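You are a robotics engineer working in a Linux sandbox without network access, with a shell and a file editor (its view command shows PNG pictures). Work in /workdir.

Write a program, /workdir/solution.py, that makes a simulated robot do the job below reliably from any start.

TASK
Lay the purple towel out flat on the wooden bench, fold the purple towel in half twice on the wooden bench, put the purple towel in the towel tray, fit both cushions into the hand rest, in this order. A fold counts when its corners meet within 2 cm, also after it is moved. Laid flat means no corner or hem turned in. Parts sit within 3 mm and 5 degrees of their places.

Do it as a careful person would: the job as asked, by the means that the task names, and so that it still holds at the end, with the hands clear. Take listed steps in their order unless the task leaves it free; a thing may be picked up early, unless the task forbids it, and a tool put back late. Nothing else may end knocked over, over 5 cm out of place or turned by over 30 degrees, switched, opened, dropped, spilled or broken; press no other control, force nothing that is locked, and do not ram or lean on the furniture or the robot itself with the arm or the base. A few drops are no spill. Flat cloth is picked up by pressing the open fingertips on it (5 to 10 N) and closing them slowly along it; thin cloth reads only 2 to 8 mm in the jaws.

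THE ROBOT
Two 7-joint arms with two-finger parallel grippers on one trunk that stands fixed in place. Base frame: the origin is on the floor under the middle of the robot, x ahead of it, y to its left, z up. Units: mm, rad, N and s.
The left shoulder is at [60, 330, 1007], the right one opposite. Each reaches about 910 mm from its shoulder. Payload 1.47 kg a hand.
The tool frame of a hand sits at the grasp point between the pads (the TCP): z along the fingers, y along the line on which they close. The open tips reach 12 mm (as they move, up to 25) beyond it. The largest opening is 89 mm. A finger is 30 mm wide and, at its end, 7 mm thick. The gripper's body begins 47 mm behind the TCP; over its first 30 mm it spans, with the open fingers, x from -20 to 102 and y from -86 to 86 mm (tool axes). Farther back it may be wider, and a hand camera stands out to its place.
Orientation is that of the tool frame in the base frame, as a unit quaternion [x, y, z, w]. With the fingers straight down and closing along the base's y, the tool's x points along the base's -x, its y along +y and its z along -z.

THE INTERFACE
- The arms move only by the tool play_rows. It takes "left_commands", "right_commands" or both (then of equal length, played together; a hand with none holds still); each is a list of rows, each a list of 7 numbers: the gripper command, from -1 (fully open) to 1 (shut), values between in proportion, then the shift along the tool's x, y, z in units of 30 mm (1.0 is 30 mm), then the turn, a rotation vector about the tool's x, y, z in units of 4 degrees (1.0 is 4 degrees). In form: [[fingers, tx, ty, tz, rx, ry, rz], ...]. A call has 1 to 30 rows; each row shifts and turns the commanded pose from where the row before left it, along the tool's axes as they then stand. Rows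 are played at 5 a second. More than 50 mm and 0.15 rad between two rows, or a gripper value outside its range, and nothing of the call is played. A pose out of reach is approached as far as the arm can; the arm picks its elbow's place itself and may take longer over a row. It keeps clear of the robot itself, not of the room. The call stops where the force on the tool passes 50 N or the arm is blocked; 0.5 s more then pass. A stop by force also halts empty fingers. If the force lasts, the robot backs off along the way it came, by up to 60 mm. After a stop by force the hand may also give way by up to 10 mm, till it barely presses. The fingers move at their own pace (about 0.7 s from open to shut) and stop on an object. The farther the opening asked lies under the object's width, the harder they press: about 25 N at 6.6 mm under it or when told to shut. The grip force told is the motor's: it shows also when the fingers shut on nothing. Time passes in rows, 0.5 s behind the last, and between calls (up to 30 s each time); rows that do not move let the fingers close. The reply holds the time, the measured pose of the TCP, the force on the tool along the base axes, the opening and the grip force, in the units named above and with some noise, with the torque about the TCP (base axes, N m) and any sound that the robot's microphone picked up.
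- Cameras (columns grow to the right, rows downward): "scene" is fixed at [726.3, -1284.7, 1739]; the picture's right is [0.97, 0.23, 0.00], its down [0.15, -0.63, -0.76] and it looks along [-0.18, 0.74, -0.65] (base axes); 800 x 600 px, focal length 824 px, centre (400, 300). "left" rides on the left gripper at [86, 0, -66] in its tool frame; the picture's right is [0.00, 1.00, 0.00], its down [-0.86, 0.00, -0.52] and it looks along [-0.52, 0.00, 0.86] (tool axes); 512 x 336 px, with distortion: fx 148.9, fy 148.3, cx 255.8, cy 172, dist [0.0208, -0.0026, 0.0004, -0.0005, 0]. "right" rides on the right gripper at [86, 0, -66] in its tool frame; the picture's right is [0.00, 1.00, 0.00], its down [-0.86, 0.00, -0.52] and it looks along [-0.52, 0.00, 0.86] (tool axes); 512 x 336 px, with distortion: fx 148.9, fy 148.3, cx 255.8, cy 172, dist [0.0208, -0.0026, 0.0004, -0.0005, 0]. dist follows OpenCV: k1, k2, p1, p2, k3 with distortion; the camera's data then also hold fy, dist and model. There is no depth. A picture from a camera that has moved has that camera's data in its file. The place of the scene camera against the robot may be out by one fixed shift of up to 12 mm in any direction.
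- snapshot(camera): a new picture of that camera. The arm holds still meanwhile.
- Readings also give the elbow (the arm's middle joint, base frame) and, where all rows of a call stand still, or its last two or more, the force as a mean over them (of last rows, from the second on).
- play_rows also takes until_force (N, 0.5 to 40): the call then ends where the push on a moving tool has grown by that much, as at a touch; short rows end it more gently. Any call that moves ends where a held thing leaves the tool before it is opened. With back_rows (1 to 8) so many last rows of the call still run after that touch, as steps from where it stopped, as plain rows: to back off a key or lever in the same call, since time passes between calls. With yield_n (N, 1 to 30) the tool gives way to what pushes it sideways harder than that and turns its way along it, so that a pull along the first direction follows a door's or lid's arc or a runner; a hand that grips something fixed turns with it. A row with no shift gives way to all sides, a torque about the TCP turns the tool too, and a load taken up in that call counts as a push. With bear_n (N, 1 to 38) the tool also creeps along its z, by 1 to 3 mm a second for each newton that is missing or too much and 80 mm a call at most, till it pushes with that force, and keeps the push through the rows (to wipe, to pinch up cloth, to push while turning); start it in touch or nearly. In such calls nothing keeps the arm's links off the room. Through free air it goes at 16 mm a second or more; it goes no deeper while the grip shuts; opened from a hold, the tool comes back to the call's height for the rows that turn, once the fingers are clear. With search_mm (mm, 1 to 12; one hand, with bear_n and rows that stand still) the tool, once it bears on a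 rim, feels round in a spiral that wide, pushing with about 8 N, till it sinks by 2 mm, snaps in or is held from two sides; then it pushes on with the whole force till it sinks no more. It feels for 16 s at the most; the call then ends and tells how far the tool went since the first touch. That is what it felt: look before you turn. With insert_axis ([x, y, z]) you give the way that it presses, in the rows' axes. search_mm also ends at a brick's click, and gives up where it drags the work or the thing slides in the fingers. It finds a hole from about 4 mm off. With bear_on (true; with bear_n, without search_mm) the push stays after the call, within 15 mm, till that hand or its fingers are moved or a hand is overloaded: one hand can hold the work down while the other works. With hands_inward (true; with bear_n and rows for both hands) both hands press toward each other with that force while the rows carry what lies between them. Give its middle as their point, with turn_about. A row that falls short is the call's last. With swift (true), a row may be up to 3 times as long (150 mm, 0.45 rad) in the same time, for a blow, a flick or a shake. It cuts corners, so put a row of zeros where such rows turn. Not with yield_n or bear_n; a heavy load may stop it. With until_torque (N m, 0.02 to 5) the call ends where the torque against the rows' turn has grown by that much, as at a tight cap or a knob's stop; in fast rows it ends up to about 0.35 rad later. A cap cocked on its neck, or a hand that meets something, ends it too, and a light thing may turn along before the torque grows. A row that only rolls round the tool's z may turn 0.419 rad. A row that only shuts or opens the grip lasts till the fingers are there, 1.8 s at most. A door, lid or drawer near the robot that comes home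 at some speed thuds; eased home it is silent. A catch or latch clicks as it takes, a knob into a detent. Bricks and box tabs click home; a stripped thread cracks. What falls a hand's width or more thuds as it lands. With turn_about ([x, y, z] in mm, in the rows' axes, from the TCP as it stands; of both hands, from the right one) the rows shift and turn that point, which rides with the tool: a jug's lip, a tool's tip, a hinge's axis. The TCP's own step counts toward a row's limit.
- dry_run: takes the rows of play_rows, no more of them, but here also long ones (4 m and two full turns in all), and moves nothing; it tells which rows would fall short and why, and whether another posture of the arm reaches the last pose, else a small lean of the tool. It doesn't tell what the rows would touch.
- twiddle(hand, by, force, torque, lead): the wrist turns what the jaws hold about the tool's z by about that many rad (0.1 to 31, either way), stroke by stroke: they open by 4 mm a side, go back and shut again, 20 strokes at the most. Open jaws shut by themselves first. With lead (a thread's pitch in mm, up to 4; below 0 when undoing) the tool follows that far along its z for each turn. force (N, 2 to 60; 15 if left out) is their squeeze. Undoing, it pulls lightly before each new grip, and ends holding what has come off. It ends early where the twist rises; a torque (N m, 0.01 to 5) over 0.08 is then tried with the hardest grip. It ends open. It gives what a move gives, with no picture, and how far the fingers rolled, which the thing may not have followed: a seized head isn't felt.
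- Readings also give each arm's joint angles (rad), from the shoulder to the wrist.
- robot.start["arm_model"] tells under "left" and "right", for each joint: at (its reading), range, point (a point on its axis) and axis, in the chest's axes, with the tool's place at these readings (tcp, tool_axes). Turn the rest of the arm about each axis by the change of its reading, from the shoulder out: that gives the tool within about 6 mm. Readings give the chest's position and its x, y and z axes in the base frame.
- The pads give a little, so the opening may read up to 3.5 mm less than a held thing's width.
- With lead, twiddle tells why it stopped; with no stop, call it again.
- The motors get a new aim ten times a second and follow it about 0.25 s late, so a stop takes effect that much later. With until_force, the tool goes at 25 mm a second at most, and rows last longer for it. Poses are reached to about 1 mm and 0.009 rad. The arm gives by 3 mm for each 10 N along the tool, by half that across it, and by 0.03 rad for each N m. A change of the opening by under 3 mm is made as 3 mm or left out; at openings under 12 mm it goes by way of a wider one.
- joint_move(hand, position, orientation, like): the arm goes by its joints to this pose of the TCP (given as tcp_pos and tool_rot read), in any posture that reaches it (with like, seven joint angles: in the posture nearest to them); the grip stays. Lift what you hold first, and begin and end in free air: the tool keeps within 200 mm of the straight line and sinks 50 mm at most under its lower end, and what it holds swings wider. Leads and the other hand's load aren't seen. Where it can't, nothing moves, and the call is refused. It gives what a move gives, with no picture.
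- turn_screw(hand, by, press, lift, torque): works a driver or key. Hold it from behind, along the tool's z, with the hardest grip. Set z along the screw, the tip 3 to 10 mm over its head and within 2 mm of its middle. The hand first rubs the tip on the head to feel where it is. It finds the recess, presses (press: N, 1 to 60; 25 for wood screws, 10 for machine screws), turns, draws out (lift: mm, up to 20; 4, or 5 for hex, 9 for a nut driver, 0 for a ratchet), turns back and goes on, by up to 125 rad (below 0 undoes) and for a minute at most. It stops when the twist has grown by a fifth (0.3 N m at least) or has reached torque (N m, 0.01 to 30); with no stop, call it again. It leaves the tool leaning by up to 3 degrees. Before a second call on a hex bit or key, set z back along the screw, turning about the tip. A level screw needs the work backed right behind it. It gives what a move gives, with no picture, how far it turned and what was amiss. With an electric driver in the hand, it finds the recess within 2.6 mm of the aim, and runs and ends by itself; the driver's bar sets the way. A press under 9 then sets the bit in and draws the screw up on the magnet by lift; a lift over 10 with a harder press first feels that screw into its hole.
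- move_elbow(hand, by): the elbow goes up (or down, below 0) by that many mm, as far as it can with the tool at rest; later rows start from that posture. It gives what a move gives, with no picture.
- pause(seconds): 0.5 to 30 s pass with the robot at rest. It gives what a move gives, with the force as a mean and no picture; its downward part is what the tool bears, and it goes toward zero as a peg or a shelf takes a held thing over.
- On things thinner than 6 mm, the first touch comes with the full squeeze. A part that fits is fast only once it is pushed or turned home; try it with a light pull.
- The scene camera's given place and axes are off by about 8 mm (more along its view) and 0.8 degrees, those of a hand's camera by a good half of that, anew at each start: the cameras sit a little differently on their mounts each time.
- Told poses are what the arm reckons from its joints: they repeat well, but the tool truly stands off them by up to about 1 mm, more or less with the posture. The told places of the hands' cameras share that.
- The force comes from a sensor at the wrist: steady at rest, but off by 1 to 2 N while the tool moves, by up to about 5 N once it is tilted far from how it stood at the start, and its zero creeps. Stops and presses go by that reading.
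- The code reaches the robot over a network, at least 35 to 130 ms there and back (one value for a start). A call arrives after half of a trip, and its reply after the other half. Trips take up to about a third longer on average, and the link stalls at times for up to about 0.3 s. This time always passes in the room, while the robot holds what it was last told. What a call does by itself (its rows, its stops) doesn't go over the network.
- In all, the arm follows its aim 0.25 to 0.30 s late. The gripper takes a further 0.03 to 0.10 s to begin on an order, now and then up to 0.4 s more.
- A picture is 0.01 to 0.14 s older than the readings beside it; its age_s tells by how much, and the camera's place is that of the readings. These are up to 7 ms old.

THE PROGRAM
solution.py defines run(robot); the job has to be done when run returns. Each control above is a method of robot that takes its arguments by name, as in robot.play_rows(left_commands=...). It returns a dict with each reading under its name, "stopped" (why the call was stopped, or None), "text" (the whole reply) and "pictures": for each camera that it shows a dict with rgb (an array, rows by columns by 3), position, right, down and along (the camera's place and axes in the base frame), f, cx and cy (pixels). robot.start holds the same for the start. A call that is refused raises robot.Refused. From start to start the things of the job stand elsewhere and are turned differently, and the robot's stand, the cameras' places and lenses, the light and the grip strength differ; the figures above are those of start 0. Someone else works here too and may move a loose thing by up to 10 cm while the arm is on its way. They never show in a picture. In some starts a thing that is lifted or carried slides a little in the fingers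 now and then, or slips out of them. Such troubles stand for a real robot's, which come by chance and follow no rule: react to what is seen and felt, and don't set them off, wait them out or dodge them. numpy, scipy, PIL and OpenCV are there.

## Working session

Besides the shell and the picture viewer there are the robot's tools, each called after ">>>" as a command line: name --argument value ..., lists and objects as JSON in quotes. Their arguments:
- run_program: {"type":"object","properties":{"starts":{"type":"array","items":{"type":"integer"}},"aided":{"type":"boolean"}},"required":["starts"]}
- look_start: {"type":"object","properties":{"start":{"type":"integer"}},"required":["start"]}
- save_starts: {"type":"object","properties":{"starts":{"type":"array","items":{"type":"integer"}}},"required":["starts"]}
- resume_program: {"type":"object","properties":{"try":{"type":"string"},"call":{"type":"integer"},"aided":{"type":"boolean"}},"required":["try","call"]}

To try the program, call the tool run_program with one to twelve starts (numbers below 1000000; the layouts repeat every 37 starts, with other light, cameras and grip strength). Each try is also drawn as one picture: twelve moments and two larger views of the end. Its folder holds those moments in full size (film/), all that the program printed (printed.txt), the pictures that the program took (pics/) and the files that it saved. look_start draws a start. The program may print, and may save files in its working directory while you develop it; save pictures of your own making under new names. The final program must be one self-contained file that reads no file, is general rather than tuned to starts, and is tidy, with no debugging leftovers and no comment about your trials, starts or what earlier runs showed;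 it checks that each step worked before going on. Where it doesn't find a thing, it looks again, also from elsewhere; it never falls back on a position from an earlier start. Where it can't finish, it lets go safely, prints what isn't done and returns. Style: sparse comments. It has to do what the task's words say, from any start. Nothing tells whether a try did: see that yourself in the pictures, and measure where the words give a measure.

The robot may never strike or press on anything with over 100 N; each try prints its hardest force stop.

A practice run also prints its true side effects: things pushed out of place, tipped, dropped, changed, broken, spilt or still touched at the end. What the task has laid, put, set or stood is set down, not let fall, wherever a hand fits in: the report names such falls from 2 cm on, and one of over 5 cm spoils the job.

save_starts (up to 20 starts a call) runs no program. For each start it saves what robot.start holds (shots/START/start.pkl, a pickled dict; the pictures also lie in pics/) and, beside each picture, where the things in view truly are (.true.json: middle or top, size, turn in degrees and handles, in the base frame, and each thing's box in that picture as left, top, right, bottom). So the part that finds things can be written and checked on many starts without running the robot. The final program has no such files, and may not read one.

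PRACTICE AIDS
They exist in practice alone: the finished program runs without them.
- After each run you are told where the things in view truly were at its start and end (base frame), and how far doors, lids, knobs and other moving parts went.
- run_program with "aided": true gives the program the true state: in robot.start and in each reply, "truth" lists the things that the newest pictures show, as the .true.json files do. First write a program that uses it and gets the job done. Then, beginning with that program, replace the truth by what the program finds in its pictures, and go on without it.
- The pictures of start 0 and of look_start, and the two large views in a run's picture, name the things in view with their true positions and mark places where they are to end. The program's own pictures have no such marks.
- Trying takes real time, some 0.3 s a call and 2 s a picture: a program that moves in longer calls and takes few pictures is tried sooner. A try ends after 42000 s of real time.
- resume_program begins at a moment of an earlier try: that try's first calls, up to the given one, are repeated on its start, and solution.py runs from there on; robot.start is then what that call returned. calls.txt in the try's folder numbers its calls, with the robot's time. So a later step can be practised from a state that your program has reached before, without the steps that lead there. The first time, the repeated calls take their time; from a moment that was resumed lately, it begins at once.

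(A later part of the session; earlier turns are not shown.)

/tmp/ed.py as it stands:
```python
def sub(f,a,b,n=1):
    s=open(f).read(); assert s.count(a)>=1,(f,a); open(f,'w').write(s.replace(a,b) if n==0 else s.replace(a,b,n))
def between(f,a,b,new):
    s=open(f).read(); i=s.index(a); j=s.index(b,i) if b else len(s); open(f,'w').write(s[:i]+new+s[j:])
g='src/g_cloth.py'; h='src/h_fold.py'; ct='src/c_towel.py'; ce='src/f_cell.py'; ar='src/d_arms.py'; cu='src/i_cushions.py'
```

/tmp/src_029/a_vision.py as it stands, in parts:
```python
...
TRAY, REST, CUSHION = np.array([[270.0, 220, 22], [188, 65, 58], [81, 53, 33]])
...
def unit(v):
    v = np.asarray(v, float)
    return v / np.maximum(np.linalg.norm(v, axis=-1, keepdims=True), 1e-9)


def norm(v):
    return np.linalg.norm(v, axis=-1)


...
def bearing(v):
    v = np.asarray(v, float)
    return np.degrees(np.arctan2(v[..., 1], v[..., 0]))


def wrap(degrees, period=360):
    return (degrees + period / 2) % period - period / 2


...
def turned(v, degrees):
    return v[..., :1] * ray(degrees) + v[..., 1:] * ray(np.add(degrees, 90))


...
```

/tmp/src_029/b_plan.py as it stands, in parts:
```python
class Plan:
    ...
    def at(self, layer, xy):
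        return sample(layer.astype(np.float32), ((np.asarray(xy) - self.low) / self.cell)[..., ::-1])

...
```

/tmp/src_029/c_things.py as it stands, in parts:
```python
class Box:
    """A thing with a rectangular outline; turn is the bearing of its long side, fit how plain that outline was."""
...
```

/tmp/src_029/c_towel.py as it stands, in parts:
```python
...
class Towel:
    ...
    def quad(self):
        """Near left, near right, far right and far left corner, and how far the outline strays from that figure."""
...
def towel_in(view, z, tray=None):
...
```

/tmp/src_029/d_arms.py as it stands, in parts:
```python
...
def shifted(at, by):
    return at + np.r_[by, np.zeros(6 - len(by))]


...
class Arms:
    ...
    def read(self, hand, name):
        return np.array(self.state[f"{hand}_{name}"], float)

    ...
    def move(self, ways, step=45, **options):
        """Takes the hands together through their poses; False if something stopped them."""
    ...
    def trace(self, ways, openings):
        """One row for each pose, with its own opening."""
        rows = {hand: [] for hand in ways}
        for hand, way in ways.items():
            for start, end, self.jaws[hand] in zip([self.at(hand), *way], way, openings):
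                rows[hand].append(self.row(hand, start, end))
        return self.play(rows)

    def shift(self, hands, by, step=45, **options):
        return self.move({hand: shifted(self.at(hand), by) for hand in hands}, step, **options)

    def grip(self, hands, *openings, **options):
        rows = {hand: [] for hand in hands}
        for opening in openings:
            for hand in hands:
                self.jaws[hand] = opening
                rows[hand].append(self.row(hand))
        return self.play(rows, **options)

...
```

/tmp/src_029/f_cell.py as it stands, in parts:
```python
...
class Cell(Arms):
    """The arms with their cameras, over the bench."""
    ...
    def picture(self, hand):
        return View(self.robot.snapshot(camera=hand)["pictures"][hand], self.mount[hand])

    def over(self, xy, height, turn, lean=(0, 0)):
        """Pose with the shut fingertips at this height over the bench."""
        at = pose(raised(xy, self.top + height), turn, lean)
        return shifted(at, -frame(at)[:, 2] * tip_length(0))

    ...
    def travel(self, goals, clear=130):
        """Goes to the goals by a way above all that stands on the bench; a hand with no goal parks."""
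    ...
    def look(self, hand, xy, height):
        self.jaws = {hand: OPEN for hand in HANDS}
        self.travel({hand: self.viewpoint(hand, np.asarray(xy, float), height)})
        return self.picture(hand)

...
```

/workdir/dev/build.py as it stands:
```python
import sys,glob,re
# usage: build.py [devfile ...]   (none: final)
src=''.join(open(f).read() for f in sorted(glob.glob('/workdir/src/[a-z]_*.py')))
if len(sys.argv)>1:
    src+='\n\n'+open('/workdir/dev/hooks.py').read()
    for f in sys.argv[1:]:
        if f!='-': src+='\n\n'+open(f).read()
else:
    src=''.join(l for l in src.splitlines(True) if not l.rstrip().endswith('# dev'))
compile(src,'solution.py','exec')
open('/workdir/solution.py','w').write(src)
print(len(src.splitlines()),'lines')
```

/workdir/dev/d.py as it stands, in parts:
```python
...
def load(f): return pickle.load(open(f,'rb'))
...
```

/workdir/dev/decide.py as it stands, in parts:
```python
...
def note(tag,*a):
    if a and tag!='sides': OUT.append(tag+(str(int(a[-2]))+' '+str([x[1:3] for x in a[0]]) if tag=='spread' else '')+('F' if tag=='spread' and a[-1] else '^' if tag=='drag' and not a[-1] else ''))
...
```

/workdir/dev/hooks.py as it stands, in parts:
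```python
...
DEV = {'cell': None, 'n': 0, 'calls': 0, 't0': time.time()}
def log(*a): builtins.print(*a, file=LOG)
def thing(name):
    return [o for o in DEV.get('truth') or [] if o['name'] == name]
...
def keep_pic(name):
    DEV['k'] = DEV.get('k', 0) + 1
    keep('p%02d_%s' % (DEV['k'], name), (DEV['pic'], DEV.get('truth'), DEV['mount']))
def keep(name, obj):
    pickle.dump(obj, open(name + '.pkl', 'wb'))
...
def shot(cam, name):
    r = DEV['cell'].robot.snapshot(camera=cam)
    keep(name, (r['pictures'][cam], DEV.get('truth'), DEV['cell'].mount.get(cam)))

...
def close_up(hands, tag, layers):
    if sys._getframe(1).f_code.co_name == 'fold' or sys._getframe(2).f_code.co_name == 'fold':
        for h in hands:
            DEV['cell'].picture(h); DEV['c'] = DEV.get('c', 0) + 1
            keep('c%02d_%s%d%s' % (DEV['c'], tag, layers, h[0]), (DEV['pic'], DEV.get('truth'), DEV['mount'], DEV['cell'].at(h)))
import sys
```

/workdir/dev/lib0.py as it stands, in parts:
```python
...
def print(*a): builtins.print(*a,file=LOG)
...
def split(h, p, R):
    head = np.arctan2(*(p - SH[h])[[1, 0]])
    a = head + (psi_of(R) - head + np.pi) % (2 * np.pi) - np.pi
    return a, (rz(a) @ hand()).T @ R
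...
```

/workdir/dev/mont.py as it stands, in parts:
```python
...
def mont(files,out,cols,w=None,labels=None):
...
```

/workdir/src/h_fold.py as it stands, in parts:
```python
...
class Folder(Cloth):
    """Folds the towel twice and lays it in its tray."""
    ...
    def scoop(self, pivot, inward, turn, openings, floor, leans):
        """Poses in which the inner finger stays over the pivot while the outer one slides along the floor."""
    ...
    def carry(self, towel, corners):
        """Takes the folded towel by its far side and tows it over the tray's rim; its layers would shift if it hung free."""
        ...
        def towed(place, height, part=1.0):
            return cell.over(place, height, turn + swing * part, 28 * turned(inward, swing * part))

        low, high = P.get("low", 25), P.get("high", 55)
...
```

```bash
cd /workdir && cat > dev/f1.py <<'EOF'
# fold 1 anatomy in the frame of the lower hem: upper-lower (out toward robot, toward left) at left and right; hem lengths
import sys,re,glob,ast,numpy as np
R=[]
for r in sys.argv[1:]:
  for f in sorted(glob.glob('/workdir/runs/%s_start*/log.txt'%r),key=lambda f:int(f.split('start')[1].split('/')[0])):
    L=open(f).read().split('\n'); s=f.split('start')[1].split('/')[0]
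    T=lambda i: np.array(ast.literal_eval(re.search(r'T (\[\[.*\]\])',L[i]).group(1)),float)
    for i,l in enumerate(L):
        if ' drawn t=' not in l or ' r [' not in l or ' l [' not in l: continue
        j=next(k for k in range(i,len(L)) if ' released t=' in L[k]); C=T(j+1); D=T(i+1)
        P=sorted([sorted(p,key=lambda k:C[k,2]) for p in ((0,3),(1,2))],key=lambda p:-C[p[0],1])
        e=(C[P[0][0]]-C[P[1][0]])[:2]; n=np.linalg.norm(e); e/=n; B=np.array([[-e[1],e[0]],e])
        a,b=[B@(C[p[1]]-C[p[0]])[:2] for p in P]
        F=re.findall(r'F\[([^\]]*)\]',l); fy=[float(x.split()[1]) for x in F]
        R.append([*a,*b,n,n+a[1]-b[1]])
        print(r,'%2s'%s,'L %3.0f %3.0f  R %3.0f %3.0f  lower %.0f upper %.0f'%tuple(R[-1]),'held: lower %.0f upper %.0f'%tuple(np.linalg.norm((D[P[0][k]]-D[P[1][k]])[:2]) for k in (0,1)),fy)
print(np.mean(R,0).round(1),np.std(R,0).round(1))
EOF
python3 dev/f1.py 029; python3 dev/f1.py 028 | tail -1; python3 dev/f1.py 027 | tail -1; grep -n "aim\b\|LONG / 2" /tmp/src_028/h_fold.py | head
```

```text
029  0 L   2  -6  R   7   3  lower 398 upper 389 held: lower 398 upper 374 [-2.0, 3.0]
029  3 L   6  -3  R   1  -6  lower 391 upper 394 held: lower 390 upper 386 [-1.0, 1.6]
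029  3 L   2  -0  R -13  -3  lower 392 upper 395 held: lower 396 upper 389 [-2.2, 2.7]
029  6 L   5  -2  R  -2  -2  lower 395 upper 394 held: lower 394 upper 389 [-0.3, 0.6]
029 10 L   8  -7  R   1  -5  lower 393 upper 391 held: lower 394 upper 374 [-1.4, 0.8]
029 15 L   2   3  R  -4  10  lower 395 upper 388 held: lower 394 upper 365 [0.2, 0.2]
029 17 L   3  -5  R   4  -3  lower 393 upper 392 held: lower 392 upper 385 [-1.3, 1.4]
029 26 L   2  -5  R  -5   1  lower 397 upper 390 held: lower 397 upper 372 [-0.8, 1.7]
029 27 L   5  -4  R  -1  -2  lower 395 upper 393 held: lower 394 upper 384 [-1.9, 2.5]
029 28 L   7  -7  R   1  -4  lower 397 upper 394 held: lower 393 upper 381 [-0.9, -1.1]
029 31 L   3   1  R  -0  -3  lower 391 upper 394 held: lower 391 upper 386 [-6.5, 5.8]
029 32 L   5  -6  R   1  -2  lower 396 upper 392 held: lower 396 upper 377 [-0.2, -0.1]
029 33 L   3  -3  R   2  -4  lower 394 upper 395 held: lower 393 upper 391 [-1.1, 1.1]
029 33 L  -3  -2  R   1   1  lower 397 upper 394 held: lower 398 upper 378 [0.0, 0.3]
[  3.5  -3.4  -0.6  -1.3 394.6 392.5] [2.6 2.9 4.5 4.  2.2 2.1]
[ 4.400e+00 -4.700e+00 -1.200e+00 -2.000e-01  3.936e+02  3.892e+02] [2.  2.2 3.6 2.4 4.7 3.5]
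nan nan
47:            goals = {hand: middle + along * (side * (LONG / 2 - inset + 1) - P.get("pre", (0, 0))[hand == "right"]) for hand, side in SIDE.items()}
numpy/_core/fromnumeric.py:3860: RuntimeWarning: Mean of empty slice.
  return _methods._mean(a, axis=axis, dtype=dtype,
numpy/_core/_methods.py:144: RuntimeWarning: invalid value encountered in scalar divide
  ret = ret.dtype.type(ret / rcount)
numpy/_core/_methods.py:222: RuntimeWarning: Degrees of freedom <= 0 for slice
  ret = _var(a, axis=axis, dtype=dtype, out=out, ddof=ddof,
numpy/_core/_methods.py:180: RuntimeWarning: invalid value encountered in divide
  arrmean = um.true_divide(arrmean, div, out=arrmean,
numpy/_core/_methods.py:214: RuntimeWarning: invalid value encountered in scalar divide
  ret = ret.dtype.type(ret / rcount)
```

```bash
cd /workdir && cat > dev/cb.py <<'EOF'
import sys,glob,re,ast,numpy as np
np.set_printoptions(precision=1,suppress=True,linewidth=200)
def ray(a): return np.array([np.cos(np.radians(a)),np.sin(np.radians(a))])
S={}
for r in sys.argv[2:]:
  for f in sorted(glob.glob('/workdir/runs/%s_start*/log.txt'%r)):
    L=open(f).read().split('\n')
    T=lambda i: np.array(ast.literal_eval(re.search(r'T (\[\[.*\]\])',L[i]).group(1)),float)
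    for i,l in enumerate(L):
        if not l.startswith('V '): continue
        j=max(k for k in range(i) if ' T [[' in L[k]); C=T(j)
        a=int(np.argmin(C[:,2])); o=[a,3-a,(3-a)^1,a^1]; t0=None; key=' '.join(l.split()[int(k)] for k in sys.argv[1].split(',')) if sys.argv[1]!='-' else ''
        def add(tag,C,ang,w=0):
            B=np.array([ray(ang),ray(ang-90)]); Q=C[o,:2]@B.T
            S.setdefault((key,tag),[]).append([*(Q[1]-Q[0]),*(Q[2]-Q[1]),*(Q[3]-Q[2]),w])
        add('0',C,-90)
        for k in range(i+1,len(L)):
            m=re.match(r'\[\d+\] (\w+) .* r \[([^\]]*)\].* w([\d.]+)',L[k])
            if L[k].startswith(('* inside','V ')): break
            if not m or ' T [[' not in L[k+1]: continue
            t=float(m.group(2).split()[3]); t0=t if t0 is None else t0
            add(m.group(1),T(k+1),-90+(t-t0+(10 if abs(t-t0)>45 else 0)),float(m.group(3)))
print('2-1, 3-2, 4-3 (u,v), width')
for k in sorted(S,key=lambda k:k[0]): print('%-6s %-9s'%k,len(S[k]),np.mean(S[k],0),np.std(S[k],0))
EOF
python3 dev/cb.py 1 029
```

```text
2-1, 3-2, 4-3 (u,v), width
62     0         5 [  4.2   2.    5.4  10.8 -11.6  -3.2   0. ] [1.3 0.9 1.  1.7 1.4 2.5 0. ]
62     down      5 [  4.2   1.8   5.2  10.8 -11.4  -3.4  78.5] [1.3 1.2 1.2 1.7 1.  2.7 0.2]
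62     shut      5 [  4.2   2.2   5.2  10.8 -12.2  -3.2  16.6] [0.8 0.7 1.2 1.3 1.  2.4 2.3]
62     turned    5 [  3.8   1.4   6.6  10.9 -14.9   0.1  14. ] [0.7 0.9 1.7 2.4 1.9 2.6 0.8]
62     gate      5 [  3.9   0.4   5.2  11.7 -14.5   1.7  14. ] [1.1 3.6 1.7 1.9 1.6 2.5 0.8]
62     over      5 [  3.3  -3.    5.1  14.3 -17.5   3.4  14. ] [1.9 6.4 1.6 5.4 1.8 2.3 0.7]
62     in        5 [  3.5  -3.6   3.9  12.9 -17.1  -2.4  14.1] [2.1 6.5 2.1 4.7 1.7 2.  1.2]
62     opened    5 [  3.1  -3.6   3.9  13.1 -17.1  -2.   66.1] [2.1 6.5 2.1 5.  1.7 2.1 0.2]
62     released  5 [  3.1  -3.4   4.3  13.1 -17.3  -2.   65.9] [2.1 6.6 2.  4.5 1.8 2.  0.4]
71     0         7 [ -0.1   0.1   9.3  10.6 -13.6  -1.4   0. ] [4.6 4.  4.1 2.1 1.5 3.5 0. ]
71     down      7 [ -0.3   0.1   9.4  10.6 -13.7  -2.1  88.8] [4.5 4.  4.  2.1 1.5 3.6 0.1]
71     shut      7 [ -0.7   0.2   9.3  11.2 -14.1  -2.3  15.7] [4.2 3.9 4.  2.4 1.6 2.7 0.8]
71     turned    7 [ -0.4   0.5  10.   12.  -16.1   0.7  14.3] [4.6 4.  3.8 3.1 1.8 3.8 0.9]
71     gate      7 [ -1.1   0.2   9.6  13.2 -17.4   3.8  14.3] [4.5 6.  3.5 2.2 2.4 2.8 0.9]
71     over      7 [ -2.1  -1.6   7.5  16.6 -18.7   4.   14.3] [4.2 7.3 4.6 3.9 2.5 4.5 0.9]
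71     in        7 [ -2.6  -2.9   5.7  15.  -17.2  -4.9  14.4] [4.  8.2 4.6 3.3 3.3 4.2 0.9]
71     opened    7 [ -2.7  -3.5   6.5  14.7 -17.2  -3.5  75.1] [3.7 8.3 4.6 3.9 3.3 4.5 0.2]
71     released  7 [ -2.1  -3.2   6.3  14.3 -16.9  -3.2  74.6] [3.9 8.3 4.7 4.2 3.2 4.5 0.3]
```

```bash
cd /workdir && ls runs | sed 's/_start.*//' | uniq -c | tr '\n' ' '; echo; for f in dev/e9.py dev/e10.py dev/e12.py dev/e14.py; do echo "## $f"; head -22 $f | cut -c1-220; done; ls *.md 2>/dev/null
```

```text
      1 003       1 004       1 005       3 006      12 007       4 008       1 009       1 010       4 011       1 012       4 013       4 014       4 015       4 016       4 017       8 018       1 019       8 020      12 021      12 022      12 023       1 024       1 025       1 026      12 027      12 028      12 029 
## dev/e9.py
VAR = {0: dict(), 1: dict(astride=9, cap=400), 2: dict(inset=60), 3: dict(astride=9, inset=60, aside=20),
       4: dict(aside=20, cap=400), 5: dict(astride=9, depth=52), 6: dict(inset=60, depth=52), 7: dict(astride=9, aside=20, depth=52)}
def run(robot):
    P.update(VAR[ORDER.index(START) % len(VAR)], ops=OPS)
    cell = Cell(robot); log('place', P)
    try:
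        cell.survey()
        cloth = Folder(cell)
        done = cloth.stow(); log('STOWED', done)
        if done:
            tray = cell.locate(tray_in, 'tray', 260)[0]; keep_pic('tray'); crn('final')
            c = corners().mean(0)[:2]
            cell.travel({'right': cell.over(c + (40, -60), 110, -60)}); cell.picture('right'); keep_pic('corner')
    except Exception:
        log(traceback.format_exc())
    note('end')
ORDER = [4, 30, 9, 16, 33, 12, 20, 25]; OPS = 11
## dev/e10.py
FLAT = [dict(), dict(last=13), dict(bite=45), dict(bite=45, last=13)]
CARRY = [dict(depth=66, inner=8, aside=0, end=[1, 2]), dict(depth=60, inner=8, aside=0, end=[0, 3]),
         dict(depth=66, inner=12, aside=25, end=[1, 2]), dict(depth=54, inner=6, aside=25, end=[1, 2]),
         dict(depth=72, inner=5, aside=0, end=[1, 2]), dict(depth=66, inner=12, aside=0, end=[0, 3])]
_carry = Folder.carry
def trial(self, corners, tray):
    n = DEV['trial'] = DEV.get('trial', -1) + 1
    P.update(CARRY[(ORDER.index(START) + n) % len(CARRY)]); log('V', {k: P[k] for k in CARRY[0]})
    if n < 2:
        tray = Box((490, self.cell.place[1] - 70), -90 if P['end'] == [1, 2] else 89.9, TRAY[:2], 0)
    _carry(self, corners, tray)
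Folder.carry = trial
_look = Cloth.look
def timed(self, *a):
    if self.cell.state['time_s'] > LIMIT: _look(self, *a); raise Unfinished('time')
    return _look(self, *a)
Cloth.look = timed
def run(robot):
    P.update(FLAT[ORDER.index(START) % len(FLAT)])
    cell = Cell(robot); log('place', P)
    try:
        cell.survey()
## dev/e12.py
PRE = [dict(pre=(0, 0), short2=5, bite2=46), dict(pre=(4, 4), short2=4, bite2=46), dict(pre=(4, 4), short2=4, bite2=56)]
BASE = dict(depth=66, pin=12, hang=25, low=0, drag=40, back=-90, lax=20, bias=6)
CARRY = dict(E=dict(low=1), A=dict(), B=dict(hang=-5), C=dict(drag=10), D=dict(depth=54), G=dict(pin=17), T=dict(back=0), P=dict())
SEQ = ['ABET', 'BAPT', 'EADT', 'DAGT', 'GCPT', 'CBDT']
_carry = Folder.carry
def trial(self, corners, tray):
    n = DEV['trial'] = DEV.get('trial', -1) + 1
    key = SEQ[ORDER.index(START) // 2][n]; cell = self.cell
    P.update(BASE); P.update(CARRY[key]); log('V', key)
    if key == 'P':
        out = unit(corners[1] - corners[0]); spot = corners[1] - 50 * out + 25 * unit(corners[2] - corners[1])
        cell.jaws['right'] = 0; cell.travel({'right': cell.over(spot, 45, 0)}); cell.move({'right': cell.over(spot, 0, 0)}, 4, until_force=1.5); note('down')
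        cell.shift(['right'], out * 15, 3); note('in'); cell.shift(['right'], [0, 0, 60]); return
    _carry(self, corners, tray if key == 'T' else Box(corners.mean(0) + (0, 50) if key == 'E' else (480, -70), 90, TRAY[:2], 0))
    if key == 'T':
        cell.locate(tray_in, 'tray', 260); keep_pic('tray'); crn('final'); note('last'); raise Unfinished('all')
Folder.carry = trial
_look = Cloth.look
def timed(self, *a):
    if self.cell.state['time_s'] > LIMIT or (DEV.get('trial', -1) >= 0 and a[0] == 1): raise Unfinished('time')
    return _look(self, *a)
Cloth.look = timed
## dev/e14.py
def rel(tag):
    C = corners().astype(float); o = DEV.setdefault('order', None)
    if o is None:
        first = np.argmin(C[:, 2]); o = DEV['order'] = [first, 3 - first, (3 - first) ^ 1, first ^ 1]
    D = norm(C[:, None, :2] - C[:, :2])
    log('S', tag, 'spread %.0f' % D.max(), 'at', C[o[0], :2], (C[o[1:]] - C[o[0]])[:, :2].astype(int).tolist(), 'z', (C[o, 2] - 740).astype(int).tolist(), 'top', thing('purple towel')[0]['top_z'] - 740)
_note = note
def note(tag, *a):
    _note(tag, *a)
    if not a and DEV.get('carry') and thing('purple towel'): rel(tag)
def inspect(cell, hand, corner, out, name):
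    cell.jaws[hand] = OPEN
    turn = wrist_turn(hand, corner, bearing(out), 360)
    at = pose(raised(corner + 20 * out - 86 * ray(turn), cell.top + 75), turn)
    cell.travel({hand: at}); cell.picture(hand); keep_pic(name)
_carry = Folder.carry
def trial(self, corners, tray):
    cell = self.cell; DEV['carry'] = 1; log('V', P['high'], P['aside'])
    inspect(cell, 'right', corners[1], ray(-90), 'stack')
    _carry(self, corners, tray)
    tray = cell.locate(tray_in, 'tray', 260, tray.middle)[0]; keep_pic('tray'); note('last')
    inspect(cell, 'right', tray.middle + turned(np.array([-100, 78]), wrap(tray.turn, 180)), ray(90), 'stack')
```

```bash
cd /workdir && for f in runs/02[23]_start*/log.txt; do grep -q '^V P' $f && { echo $f; grep -B3 -A9 '^V P' $f | grep -E ' T \[\[|^\[[0-9]+\] (down|in)' | cut -c1-130 | head -6; }; done
```

```text
runs/023_start15/log.txt
       T [[405, -140, 754], [425, -117, 743], [424, -125, 746], [424, -156, 751]] open 0.26 top 782
[143] down t=294.7 wall=2434 r [ 430.4 -100.8  780.8    0.1   -0.1   -0. ] sw6 F[0.2 0.6 1.6] w0.0 g22
       T [[404, -139, 759], [425, -117, 742], [424, -125, 746], [424, -155, 758]] open 0.26 top 782
[144] in t=296.6 wall=2469 r [ 430.  -116.   780.6    0.1   -0.1   -0. ] sw5 F[0.6 1.2 1.4] w0.0 g22
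       T [[405, -155, 758], [425, -132, 742], [424, -140, 746], [426, -170, 757]] open 0.27 top 777
       T [[405, -156, 754], [425, -132, 743], [424, -139, 746], [425, -170, 751]] open 0.27 top 776
runs/023_start17/log.txt
       T [[431, -184, 756], [423, -182, 751], [420, -182, 744], [420, -166, 769]] open 0.26 top 775
[132] down t=257.4 wall=2227 r [ 438.5 -134.2  780.4    0.1    0.1    0.1] sw5 F[ 0.1 -0.5  1.2] w0.0 g23
       T [[430, -183, 757], [423, -182, 752], [420, -182, 744], [419, -163, 768]] open 0.26 top 774
[133] in t=259.2 wall=2251 r [ 438.8 -149.8  780.9    0.1    0.1    0.2] sw4 F[-0.1  0.5  1.1] w0.0 g23
       T [[432, -198, 758], [425, -197, 752], [421, -197, 743], [420, -179, 768]] open 0.26 top 774
       T [[433, -199, 756], [425, -197, 751], [421, -197, 744], [420, -181, 769]] open 0.26 top 774
runs/023_start31/log.txt
       T [[414, -137, 756], [455, -166, 743], [428, -122, 746], [425, -153, 745]] open 0.25 top 783
[143] down t=300.8 wall=2397 r [435.2 -95.9 781.1   0.1   0.1  -0.1] sw0 F[-0.3 -0.6  1.4] w0.0 g21
       T [[413, -136, 762], [455, -166, 743], [428, -122, 746], [425, -153, 753]] open 0.25 top 783
[144] in t=302.6 wall=2428 r [ 435.8 -110.9  780.5    0.     0.2   -0.1] sw0 F[0.2 0.3 1.5] w0.0 g21
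       T [[415, -152, 761], [460, -180, 743], [429, -137, 746], [428, -168, 752]] open 0.25 top 783
       T [[416, -154, 756], [460, -180, 743], [430, -137, 746], [429, -168, 746]] open 0.26 top 783
```

```bash
cd /workdir && python3 dev/fo.py 023 2>/dev/null | cut -c1-330; head -30 dev/e13.py | cut -c1-200; cat runs/029_start10/calls.txt | sed -n 105,122p | cut -c1-120
```

```text
023_6  F1 L -3  -3 R  2   2 w12.8 (0,0|-3,-12|-5,2)=14 A: w16.0 (2,-5|0,-14|-9,-4)=14 B: w18.4 (4,-11|5,-44|-2,-44)=44
023_9  F1 L -7   4 R  3   2 G: C:
023_10  F1 L -8  -6 R  4  -4 w11.2 (4,-5|3,-24|13,-14)=24 A: w16.4 (8,-10|16,-43|13,-28)=45 B: w16.4 (18,-14|15,-75|7,-64)=76
023_15  F1 L -1  -3 R  3   2 w9.6 (4,2|-5,-17|-5,-3)=21 B: w15.6 (-1,-11|-5,-46|-13,-33)=46 A: w18.4 (-1,-8|-1,-39|-20,-23)=39 P: w18.4 (-1,-7|0,-38|-20,-24)=38 T:
023_16  F1 L -7  -7 R  8  -4 w8.4 (5,-6|7,-18|14,-7)=19 C: w18.4 (6,1|15,-9|8,10)=20 B: w14.4 (13,-7|22,-16|17,1)=27 D: w16.0 (9,-2|21,-9|13,6)=22 T:
023_17  F1 L -7   0 R  0  -3 w11.2 (0,-2|0,-12|4,4)=16 B: w17.3 (5,-4|4,-10|-3,7)=18 A: w16.9 (3,0|11,-2|0,16)=21 P: w16.9 (4,0|12,-2|-1,16)=22 T:
023_20  F1 L  4  -1 R  4  -3 w10.9 (2,-3|-18,-13|-8,2)=22 C: w16.8 (1,0|-29,-4|-36,14)=39 B: w17.2 (-8,0|-41,-8|-48,4)=48
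023_26  F1 L -5  -1 R  3  -1 w11.1 (1,0|4,-20|4,-5)=20 E: w15.9 (1,0|5,-19|4,-3)=19 A: w15.9 (1,-2|11,-44|3,-28)=45
023_27  F1 L  1  -3 R 14   2 w13.3 (14,1|0,-17|-4,-2)=22 E: w16.8 (14,2|1,-17|-3,-2)=23 A: w16.8 (8,-8|-2,-30|-13,-15)=30
023_28  F1 L -5  -3 R-13   5 w11.5 (-14,5|-8,-9|-9,7)=16 D: w17.3 (-8,-10|2,-21|-6,-1)=21 A: w15.4 (-34,20|-25,13|-38,38)=53 G:
023_29  F1 L-10  -2 R -1  -2 w11.6 (-1,-2|2,-22|10,-11)=22 D: w15.5 (-8,5|-3,-9|-9,5)=15 A: w15.3 (-8,8|-6,-2|-18,16)=24
023_31  F1 L -3  -5 R  4   0 w8.8 (4,1|-4,-25|-8,-6)=27 G: w16.1 (-7,33|-17,10|-21,28)=35 C: w16.1 (-27,44|-30,13|-41,29)=51 P:
def rel(tag):
    C = corners().astype(float); o = DEV.setdefault('order', None)
    if o is None:
        z = np.argsort(C[:, 2]); first = z[0]; o = DEV['order'] = [first, 3 - first, (3 - first) ^ 1, first ^ 1]
    D = norm(C[:, None, :2] - C[:, :2])
    log('R', tag, 'spread %.0f' % D.max(), 'at', C[o[0], :2], (C[o[1:]] - C[o[0]])[:, :2].astype(int).tolist(), 'z', (C[o, 2] - 740).astype(int).tolist(), 'top', thing('purple towel')[0]['top_z'] - 74
_note = note
def note(tag, *a):
    _note(tag, *a)
    if not a and thing('purple towel'): rel(tag)
def run(robot):
    P.update(dict(depth=54, pin=12, low=25, high=60, aside=35))
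    cell = Cell(robot); cell.top = 739.8
    try:
        k = Folder(cell); towel = towel_in(cell.picture('left'), cell.top + 20)
        shot('scene', 'tmp'); t = thing('towel tray')[0]; tray = Box(t['centre'][:2], t['yaw'] + 90, TRAY[:2], 22)
        k.carry(towel.quad()[0], tray)
        cell.look('right', tray.middle, 260); keep_pic('tray'); note('last'); log(thing('towel tray')[0]['centre'], tray.middle)
    except Exception:
        log(traceback.format_exc())
105 188.1 s play_rows
106 188.2 s snapshot
107 191.8 s play_rows
108 191.8 s snapshot
109 195.9 s play_rows
110 197.4 s joint_move
111 198.6 s play_rows
112 200.2 s play_rows
113 205.3 s play_rows
114 206.4 s play_rows
115 211.7 s play_rows
116 214.7 s play_rows
117 217.3 s play_rows
118 219.3 s play_rows
119 222.3 s play_rows
120 223.7 s play_rows
121 224.5 s play_rows
122 226.1 s joint_move
```

```bash
cd /workdir && for r in 021 022; do python3 dev/fo.py $r 2>/dev/null | cut -c1-250; done; grep -h '^V' runs/021_start*/log.txt | sort | uniq -c;  grep -h '^V' runs/022_start*/log.txt | sort | uniq -c; grep -n -A22 "def carry" /tmp/src_023/h_fold.py | cut -c1-190
```

```text
021_1 
021_4  F1 L -2  -4 R-10   5 w10.8 (-10,4|-8,-14|-5,0)=18 {: w16.4 (-16,-11|-18,-28|-18,-19)=33
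021_7  F1 L  5  -2 R -1  -1 w12.3 (-8,3|-12,-13|-13,3)=17 {: w11.2 (-19,-1|-19,-15|-22,2)=24
021_9  F1 L -5  -1 R  1  -1 w11.6 (-1,-1|-3,-9|1,8)=17 {: w14.8 (-1,-10|-1,-18|2,-5)=18 {: w13.2 (18,-139|17,-147|16,-133)=147
021_12  F1 L-10  -9 R  6  11 w13.2 (5,6|5,-10|11,10)=20 {: w18.4 (4,-26|4,-30|-4,-12)=30 {: w18.4 (10,-35|7,-37|-2,-20)=37
021_16  F1 L -4  -4 R  4  -2 w12.8 (3,-3|2,-8|7,6)=14 {: w17.2 (1,-16|1,-23|6,-17)=23 {: w17.6 (7,-22|7,-30|9,-20)=30 {: w15.2 (9,10|-28,8|-23,16)=37
021_18  F1 L -2   7 R  3   4 w4.3 (4,5|10,-1|17,31)=35 {: w36.4 (2,-5|8,-11|15,23)=34 w7.9 (-46,-11|-92,-29|-55,-32)=96
021_20  F1 L  0  -3 R  2   7 w11.3 (1,6|1,-13|4,6)=19 {: w12.9 (17,-42|9,-60|0,-41)=60 {: w15.6 (38,-96|26,-89|21,-72)=103 {: w12.9 (96,42|94,26|78,18)=104
021_22  F1 L -9  -5 R -1  -1 w13.5 (-1,-2|-4,-18|1,-4)=18 {: w16.5 (2,-7|5,-28|3,-13)=28 {: w15.5 (-22,12|-25,-5|-34,-2)=34 w7.3 (-65,8|-104,-19|-60,-17)=105
021_25  F1 L -1   3 R  1   2 w12.0 (-2,3|-4,-6|-4,11)=17 {: w17.3 (1,-12|6,-35|-4,-15)=35 {: w13.7 (-1,-23|2,-42|-5,-27)=42 {: w13.9 (11,7|27,8|17,-2)=28
021_30  F1 L -7  -3 R -4   4
021_33  F1 L  5   2 R  0   1 w12.4 (-2,1|-5,-6|-8,9)=15 {: w16.4 (-5,-23|-11,-30|-17,-21)=31 {: w15.2 (-13,11|-19,-28|-36,-16)=39 w7.6 (-31,15|-101,-28|-62,-35)=104
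022_0  F1 L -4  -3 R 12  -1
022_4 
022_6  F1 L  2  -5 R  6 -10 w8.0 (4,-9|-10,-24|-6,-13)=26 S: w17.2 (-10,-16|-14,-35|-7,-27)=37
022_10  F1 L-13 -12 R  1  -4 w8.5 (1,-4|-1,-19|8,-6)=19 T: w15.6 (-28,-4|-30,-17|-23,-8)=34
022_11  F1 L  0   3 R -1   7 w8.0 (-1,7|-4,-11|-7,24)=35 B: w17.2 (-2,-25|-5,-43|-9,-28)=43
022_15  F1 L -5 -10 R  2  -3 w8.0 (1,-3|-4,-19|-1,-2)=19 A: w15.6 (1,-33|-6,-47|-3,-38)=47
022_17  F1 L-10 -13 R  7  -7 w7.9 (7,-7|-4,-22|2,-8)=22 L: w16.6 (8,-34|-3,-46|3,-44)=46 A: w14.8 (8,-30|3,-44|9,-47)=47
022_26  F1 L-15 -13 R 11  -8 w8.1 (11,-8|8,-28|22,-21)=30 A: w12.7 (42,-94|45,-115|55,-110)=123
022_27  F1 L-10  -1 R  2   0 w10.8 (0,0|-3,-16|8,-4)=16 S: w16.4 (-22,-5|-22,-19|-24,-6)=29
022_28  F1 L-12  -7 R  2  -6 w8.0 (1,-6|-2,-15|6,-3)=15 T: w15.7 (-9,3|-11,-3|-5,10)=14
022_29  F1 L-22 -16 R  4  -8 w7.6 (2,-9|1,-30|25,-22)=33 B: w15.5 (15,-132|18,-154|37,-144)=155 S: w15.3 (34,-138|29,-165|39,-155)=167
022_31  F1 L 33  15 R  8 -12 w7.7 (6,-13|23,-11|5,-38)=38 w7.9 (-40,5|-116,-3|-120,4)=120
      4 V {'depth': 54, 'inner': 6, 'aside': 25, 'end': [1, 2]}
      2 V {'depth': 60, 'inner': 8, 'aside': 0, 'end': [0, 3]}
      4 V {'depth': 66, 'inner': 12, 'aside': 0, 'end': [0, 3]}
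      3 V {'depth': 66, 'inner': 12, 'aside': 25, 'end': [1, 2]}
      4 V {'depth': 66, 'inner': 8, 'aside': 0, 'end': [1, 2]}
      3 V {'depth': 72, 'inner': 5, 'aside': 0, 'end': [1, 2]}
      3 V A
      2 V B
      1 V L
      3 V S
      2 V T
62:    def carry(self, corners, tray):
63-        """Takes the folded towel by its second fold and trails it into the tray, away from the robot."""
64-        cell, middle, depth = self.cell, corners.mean(0), P.get("depth", 66)
65-        end = corners[[0, 3]].mean(0)
66-        inward, back = unit(middle - end), ray(wrap(tray.turn, 180) + 180)
67-        back = ray(P["back"]) if P.get("back") else back  # dev
68-        pivot, swing = end + inward * depth, wrap(bearing(back) - bearing(inward))
69-        turn = bearing(inward) + 90
70-        turn += wrist_turns({"right": [(pivot, turn), (tray.middle, turn + swing)]})["right"]
71-        openings = np.arange(depth + 16, 19, -6.0)
72-        stations = self.scoop(pivot, inward, turn, openings, cell.top - 1, P.get("pin", 12))
73-        cell.jaws["right"], self.middle = openings[0], middle
74-        if cell.travel({"right": shifted(stations[0], [0, 0, 45])}) and cell.move({"right": stations[0]}, 9):
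75-            note("down")  # dev
76-            cell.trace("right", np.repeat(stations, 2, 0), np.repeat(openings, 2))
77-            cell.grip(["right"], 0)
78-        note("shut")  # dev
79-        snap("right", "shut")  # dev
80-        if not 10.5 < cell.width("right") < 35:
81-            return self.let_go({"right": inward})
82-        length, hang = LONG / 2 - depth + 16, P.get("hang", 25)
83-        goal, floor = tray.middle + turned(pivot - middle, swing) + 6 * back, cell.top + (4 if tray.height else 0)
84-        stations = self.scoop(goal, back, turn + swing, openings, floor + 2, 15)[::-1]
```

```bash
cd /workdir && cat > dev/e17.py <<'EOF'
def snap2(name):
    DEV['cell'].picture('right'); DEV['s'] = DEV.get('s', 0) + 1; keep('c%02d_%s' % (DEV['s'], name), (DEV['pic'], DEV.get('truth'), DEV['mount'], DEV['cell'].at('right'))); note(name)
def run(robot):
    cell = Cell(robot); cell.top = 739.8
    try:
        k = Folder(cell); towel = towel_in(cell.picture('left'), cell.top + 20); note('look')
        corners = towel.quad()[0]; middle = corners.mean(0); depth = 62
        log('V', 'diag')
        end = corners[2:].mean(0); inward = unit(middle - end)
        pivot = end + inward * depth + unit(corners[2] - corners[3]) * 40
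        turn = wrap(bearing(inward) + 90)
        openings = np.arange(depth + 16, 19, -6.0)
        firm, light = np.degrees(np.arcsin(np.minimum([[13], [16]] / (openings + 7), 0.57)))
        st = k.scoop(pivot, inward, turn, openings, cell.top - 1, firm)
        cell.jaws['right'] = openings[0]
        cell.travel({'right': shifted(st[0], [0, 0, 45])}); cell.move({'right': st[0]}, 9); snap2('down')
        for i in range(0, len(openings), 2):
            cell.trace({'right': np.repeat(st[i:i + 2], 2, 0)}, np.repeat(openings[i:i + 2], 2)); snap2('o%d' % openings[i + 1])
        cell.grip(['right'], 0); snap2('shut')
        cell.move({'right': cell.over(pivot - 20 * inward, 25, turn, 28 * inward)}, 15); snap2('low')
        cell.move({'right': cell.over(pivot - 70 * inward, 55, turn, 28 * inward)}, 15); snap2('high')
        st = k.scoop(pivot - 110 * inward, inward, turn, openings, cell.top + 2, light)[:1:-1]
        cell.move({'right': st[0]}, 10); snap2('in')
        cell.trace({'right': st}, openings[:1:-1]); snap2('opened')
        cell.shift(['right'], [0, 0, 70], 20); snap2('released')
    except Exception:
        log(traceback.format_exc())
EOF
python3 dev/build.py dev/e17.py
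```

```text
1528 lines
```

>>> resume_program --try "029_start10" --call 107 --aided true

```text
start 10: the program ran to its end; ended at 218 s after 27 calls; force stops 0; side effects: mani towel is still touched; picture: runs/030_start10/film.png
truly, at the start (base frame, mm): purple towel middle [433.0, 198.0, 763.0], its own corners [[352.0, 258.0, 743.0], [432.0, 145.0, 743.0], [546.0, 176.0, 746.0], [390.0, 277.0, 750.0]], 25% lying open; wooden bench top [680.0, -145.0, 740.0], turned 90.0 degrees; mani tray top [466.0, -504.0, 744.0], turned -90.0 degrees; hand rest middle [757.0, -530.0, 769.0], turned -100.0 degrees; cushion middle [653.0, -440.0, 756.0], turned -87.0 degrees; cushion middle [655.0, -569.0, 756.0], turned -87.0 degrees; towel tray middle [466.0, -504.0, 751.0], turned -90.0 degrees
truly, at the end (base frame, mm): purple towel middle [582.0, -76.0, 754.0], its own corners [[515.0, -172.0, 757.0], [526.0, -165.0, 748.0], [518.0, -163.0, 743.0], [514.0, -160.0, 765.0]], 25% lying open; wooden bench top [680.0, -145.0, 740.0], turned 90.0 degrees; mani tray top [466.0, -504.0, 744.0], turned -90.0 degrees; hand rest middle [757.0, -530.0, 769.0], turned -100.0 degrees; cushion middle [653.0, -440.0, 756.0], turned -87.0 degrees; cushion middle [655.0, -569.0, 756.0], turned -87.0 degrees; towel tray middle [466.0, -504.0, 751.0], turned -90.0 degrees
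```

```bash
cd /workdir; cat dev/mont.py; cat > dev/cv.py <<'EOF'
exec(open('/workdir/dev/d.py').read())
ims=[];labs=[]
for f in sorted(glob.glob('/workdir/runs/%s*/c*.pkl'%sys.argv[1])):
    p,t,m,at=load(f); im=Image.fromarray(p['rgb'][40:336,106:406]).resize((450,444),Image.BICUBIC)
    ims.append(im); labs.append(f.split('/')[-1][:-4])
mont(ims,'/workdir/view/a.png',4,400,labs)
EOF
python3 dev/cv.py 030; grep -A1 -E '^\[[0-9]+\] ' runs/030_start10/log.txt | grep -v '^--' | paste - - | sed 's/t=.*r \[/[/; s/  */ /g' | cut -c1-200
```

```text
import sys
from PIL import Image, ImageDraw
def mont(files,out,cols,w=None,labels=None):
    ims=[Image.open(f).convert('RGB') if isinstance(f,str) else f for f in files]
    if w: ims=[i.resize((w,int(i.height*w/i.width)),Image.LANCZOS) for i in ims]
    W=max(i.width for i in ims);H=max(i.height for i in ims)
    rows=(len(ims)+cols-1)//cols
    M=Image.new('RGB',(W*cols,H*rows))
    for k,i in enumerate(ims):
        i=i.copy()
        d=ImageDraw.Draw(i); d.text((3,3),labels[k] if labels else (files[k][-30:] if isinstance(files[k],str) else str(k)),fill=(255,0,0))
        M.paste(i,((k%cols)*W,(k//cols)*H))
    M.save(out)
if __name__=='__main__':
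    mont(sys.argv[4:],sys.argv[1],int(sys.argv[2]),int(sys.argv[3]) or None)
[1] look t=191.8 wall=1344	 T [[414, -162, 759], [422, -155, 748], [423, -150, 743], [417, -152, 769]] open 0.27 top 777
[5] down [ 534.5 -108.5 762.6 -93.8 -8.8 0.7] sw10 F[-0.6 -0.2 4.2] w78.8 g2	 T [[414, -162, 759], [421, -155, 748], [422, -150, 743], [417, -152, 769]] open 0.27 top 777
[7] o72 [ 533.8 -108.6 764.3 -93.7 -9.2 0.5] sw11 F[ 0.6 -1.1 6.4] w73.2 g2	 T [[416, -163, 759], [424, -156, 748], [425, -151, 743], [420, -153, 769]] open 0.27 top 777
[9] o60 [ 527.9 -107.9 767.6 -93.5 -11. 0.7] sw11 F[ 1.8 -1. 6.8] w58.0 g2	 T [[418, -163, 759], [426, -156, 748], [427, -151, 743], [422, -153, 769]] open 0.26 top 776
[11] o48 [ 523.4 -107.6 769.3 -93.4 -13.5 0.9] sw11 F[ 2.3 -0.3 8.7] w47.2 g2	 T [[418, -163, 759], [426, -156, 748], [427, -151, 743], [422, -153, 769]] open 0.26 top 777
[13] o36 [ 518.7 -107.8 770.2 -93.7 -17.8 1.1] sw12 F[ 4.2 -0.7 8.6] w35.2 g3	 T [[417, -163, 759], [425, -157, 748], [426, -151, 743], [420, -153, 769]] open 0.25 top 783
[15] o24 [ 513.4 -108.3 769.8 -93.7 -24.8 1.4] sw13 F[ 1. -1.2 13.8] w24.1 g4	 T [[412, -163, 758], [421, -156, 748], [422, -151, 743], [414, -150, 768]] open 0.23 top 789
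[17] shut [ 512. -107.6 770.5 -93.4 -25.5 1.6] sw13 F[-2.3 -2.5 14.6] w15.6 g26	 T [[413, -162, 758], [421, -155, 748], [422, -150, 743], [415, -149, 768]] open 0.23 top 792
[19] low [ 522.5 -107.9 778.6 -93.8 -27.4 1.6] sw15 F[ 0. -0.7 1. ] w14.0 g20	 T [[421, -164, 758], [431, -157, 748], [432, -152, 743], [423, -152, 767]] open 0.23 top 800
[21] high [ 575.1 -111.9 814.9 -93.7 -28.4 1.9] sw15 F[ 0.1 -0.2 -0.4] w14.0 g21	 T [[487, -171, 754], [499, -163, 748], [492, -160, 743], [483, -158, 760]] open 0.21 top 835
[23] in [ 619.2 -114. 778.8 -93.5 -30.4 2. ] sw13 F[ 0. -0.3 1.3] w14.0 g20	 T [[516, -171, 758], [528, -163, 748], [520, -162, 743], [516, -158, 764]] open 0.23 top 798
[25] opened [ 618.6 -114.3 778.1 -93.6 -30.6 1.9] sw14 F[ 0.3 -0.3 0.6] w24.1 g0	 T [[515, -172, 757], [526, -165, 748], [518, -163, 743], [514, -159, 765]] open 0.24 top 796
[27] released [ 618.2 -115.1 813.1 -93.5 -30.4 2. ] sw12 F[-0.2 -0.5 0.5] w65.7 g0	 T [[515, -172, 757], [526, -165, 748], [518, -163, 743], [514, -160, 765]] open 0.25 top 784
```

View /workdir/view/a.png

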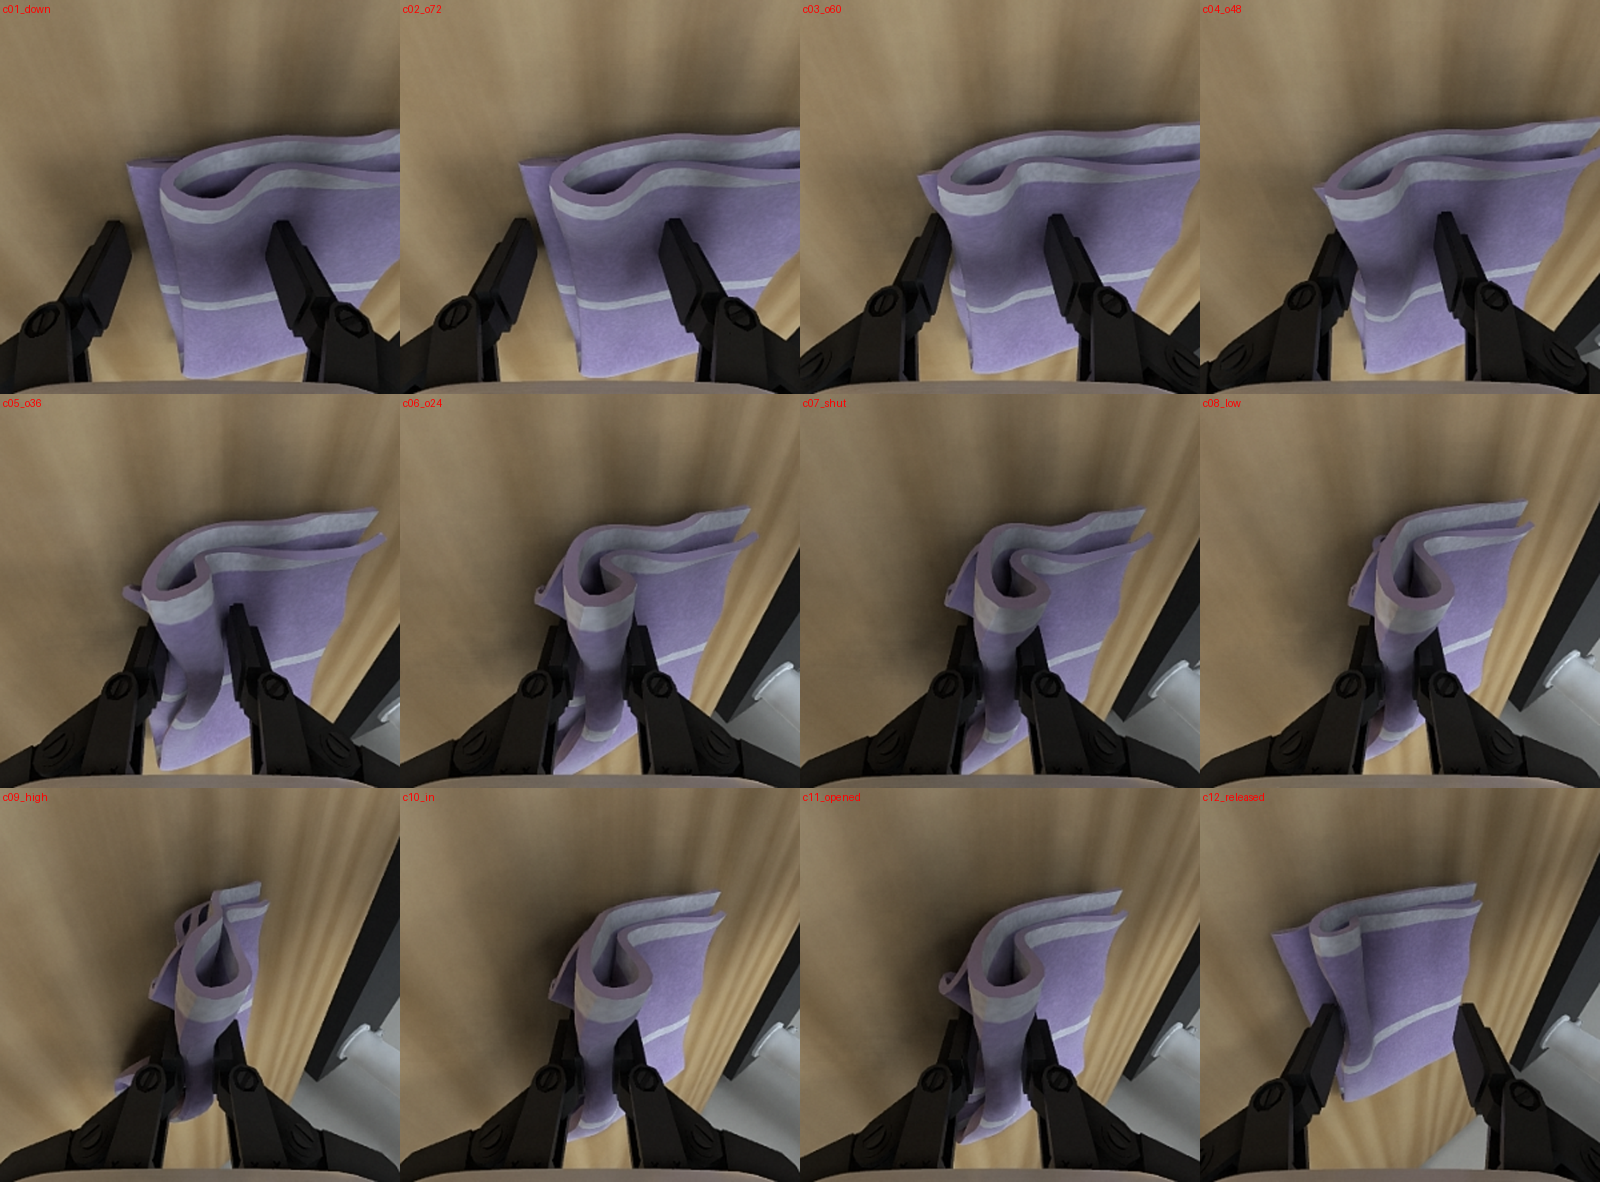

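```bash
cd /workdir && cat > /tmp/e.py <<'EOF'
exec(open('/tmp/ed.py').read())
sub(h,"""            return cell.over(place, height, turn + swing * part, 28 * turned(inward, swing * part))
""","""            # The layers stay put as long as the bend at the fingertips stays the same.
            lean = P.get("tilt", 25) - np.degrees(np.arcsin((height - 8) / (150 - depth)))
            return cell.over(place, height, turn + swing * part, lean * turned(inward, swing * part))
""")
EOF
python3 /tmp/e.py; cat > dev/e18.py <<'EOF'
class Stop(Exception): pass
def run(robot):
    cell = Cell(robot); cell.top = 739.8
    P.update(VAR)
    try:
        k = Folder(cell); towel = towel_in(cell.picture('left'), cell.top + 20); note('look')
        shot('scene', 'tmp'); t = thing('towel tray')[0]; k.tray = Box(t['centre'][:2], t['yaw'] + 90, TRAY[:2], 22)
        log('V', *VAR.values())
        def stop(*a):
            cell.look('right', k.tray.middle, 200); keep_pic('tray'); log('* inside'); raise Stop
        cell.locate = stop
        k.carry(towel, towel.quad()[0])
    except Stop: pass
    except Exception:
        log(traceback.format_exc())
EOF
echo "VAR = dict(depth=62, aside=30, over=10, high=48, low=22, tilt=25)" > /tmp/var.py; python3 dev/build.py dev/e18.py /tmp/var.py
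```

```text
1521 lines
```

>>> resume_program --try "029_start10" --call 107 --aided true

```text
start 10: the program ran to its end; ended at 227 s after 18 calls; force stops 0; side effects: none; picture: runs/031_start10/film.png
truly, at the start (base frame, mm): purple towel middle [433.0, 198.0, 763.0], its own corners [[352.0, 258.0, 743.0], [432.0, 145.0, 743.0], [546.0, 176.0, 746.0], [390.0, 277.0, 750.0]], 25% lying open; wooden bench top [680.0, -145.0, 740.0], turned 90.0 degrees; mani tray top [466.0, -504.0, 744.0], turned -90.0 degrees; hand rest middle [757.0, -530.0, 769.0], turned -100.0 degrees; cushion middle [653.0, -440.0, 756.0], turned -87.0 degrees; cushion middle [655.0, -569.0, 756.0], turned -87.0 degrees; towel tray middle [466.0, -504.0, 751.0], turned -90.0 degrees
truly, at the end (base frame, mm): purple towel middle [463.0, -504.0, 757.0], its own corners [[364.0, -435.0, 757.0], [373.0, -449.0, 753.0], [375.0, -433.0, 748.0], [383.0, -434.0, 769.0]], 26% lying open; wooden bench top [680.0, -145.0, 740.0], turned 90.0 degrees; mani tray top [466.0, -505.0, 744.0], turned -90.0 degrees; hand rest middle [757.0, -530.0, 769.0], turned -100.0 degrees; cushion middle [653.0, -440.0, 756.0], turned -87.0 degrees; cushion middle [655.0, -569.0, 756.0], turned -87.0 degrees; towel tray middle [466.0, -505.0, 751.0], turned -90.0 degrees
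```

```bash
cd /workdir; python3 dev/cb.py - 031 | cut -c1-75
```

```text
2-1, 3-2, 4-3 (u,v), width
       0         1 [  5.   1.   7.   8. -10.  -3.   0.] [0. 0. 0. 0. 0. 0. 
       down      1 [  5.    0.    7.    8.  -10.   -3.   78.4] [0. 0. 0. 0.
       shut      1 [  5.    1.    6.9   8.1 -11.   -2.1  17.2] [0. 0. 0. 0.
       turned    1 [  5.    0.3   9.4   9.7 -13.1   1.1  13.7] [0. 0. 0. 0.
       gate      1 [  5.2  -3.7   9.2  13.6 -15.2   3.1  12.7] [0. 0. 0. 0.
       over      1 [  3.1 -15.8   8.9  17.6 -17.4   5.9  12.7] [0. 0. 0. 0.
       in        1 [  3.2 -16.8   9.   14.7 -19.   -1.4  12.7] [0. 0. 0. 0.
       opened    1 [  3.  -15.8   8.1  14.6 -19.   -0.2  65.7] [0. 0. 0. 0.
       released  1 [  3.  -15.8   8.1  14.6 -19.   -0.2  65.7] [0. 0. 0. 0.
```

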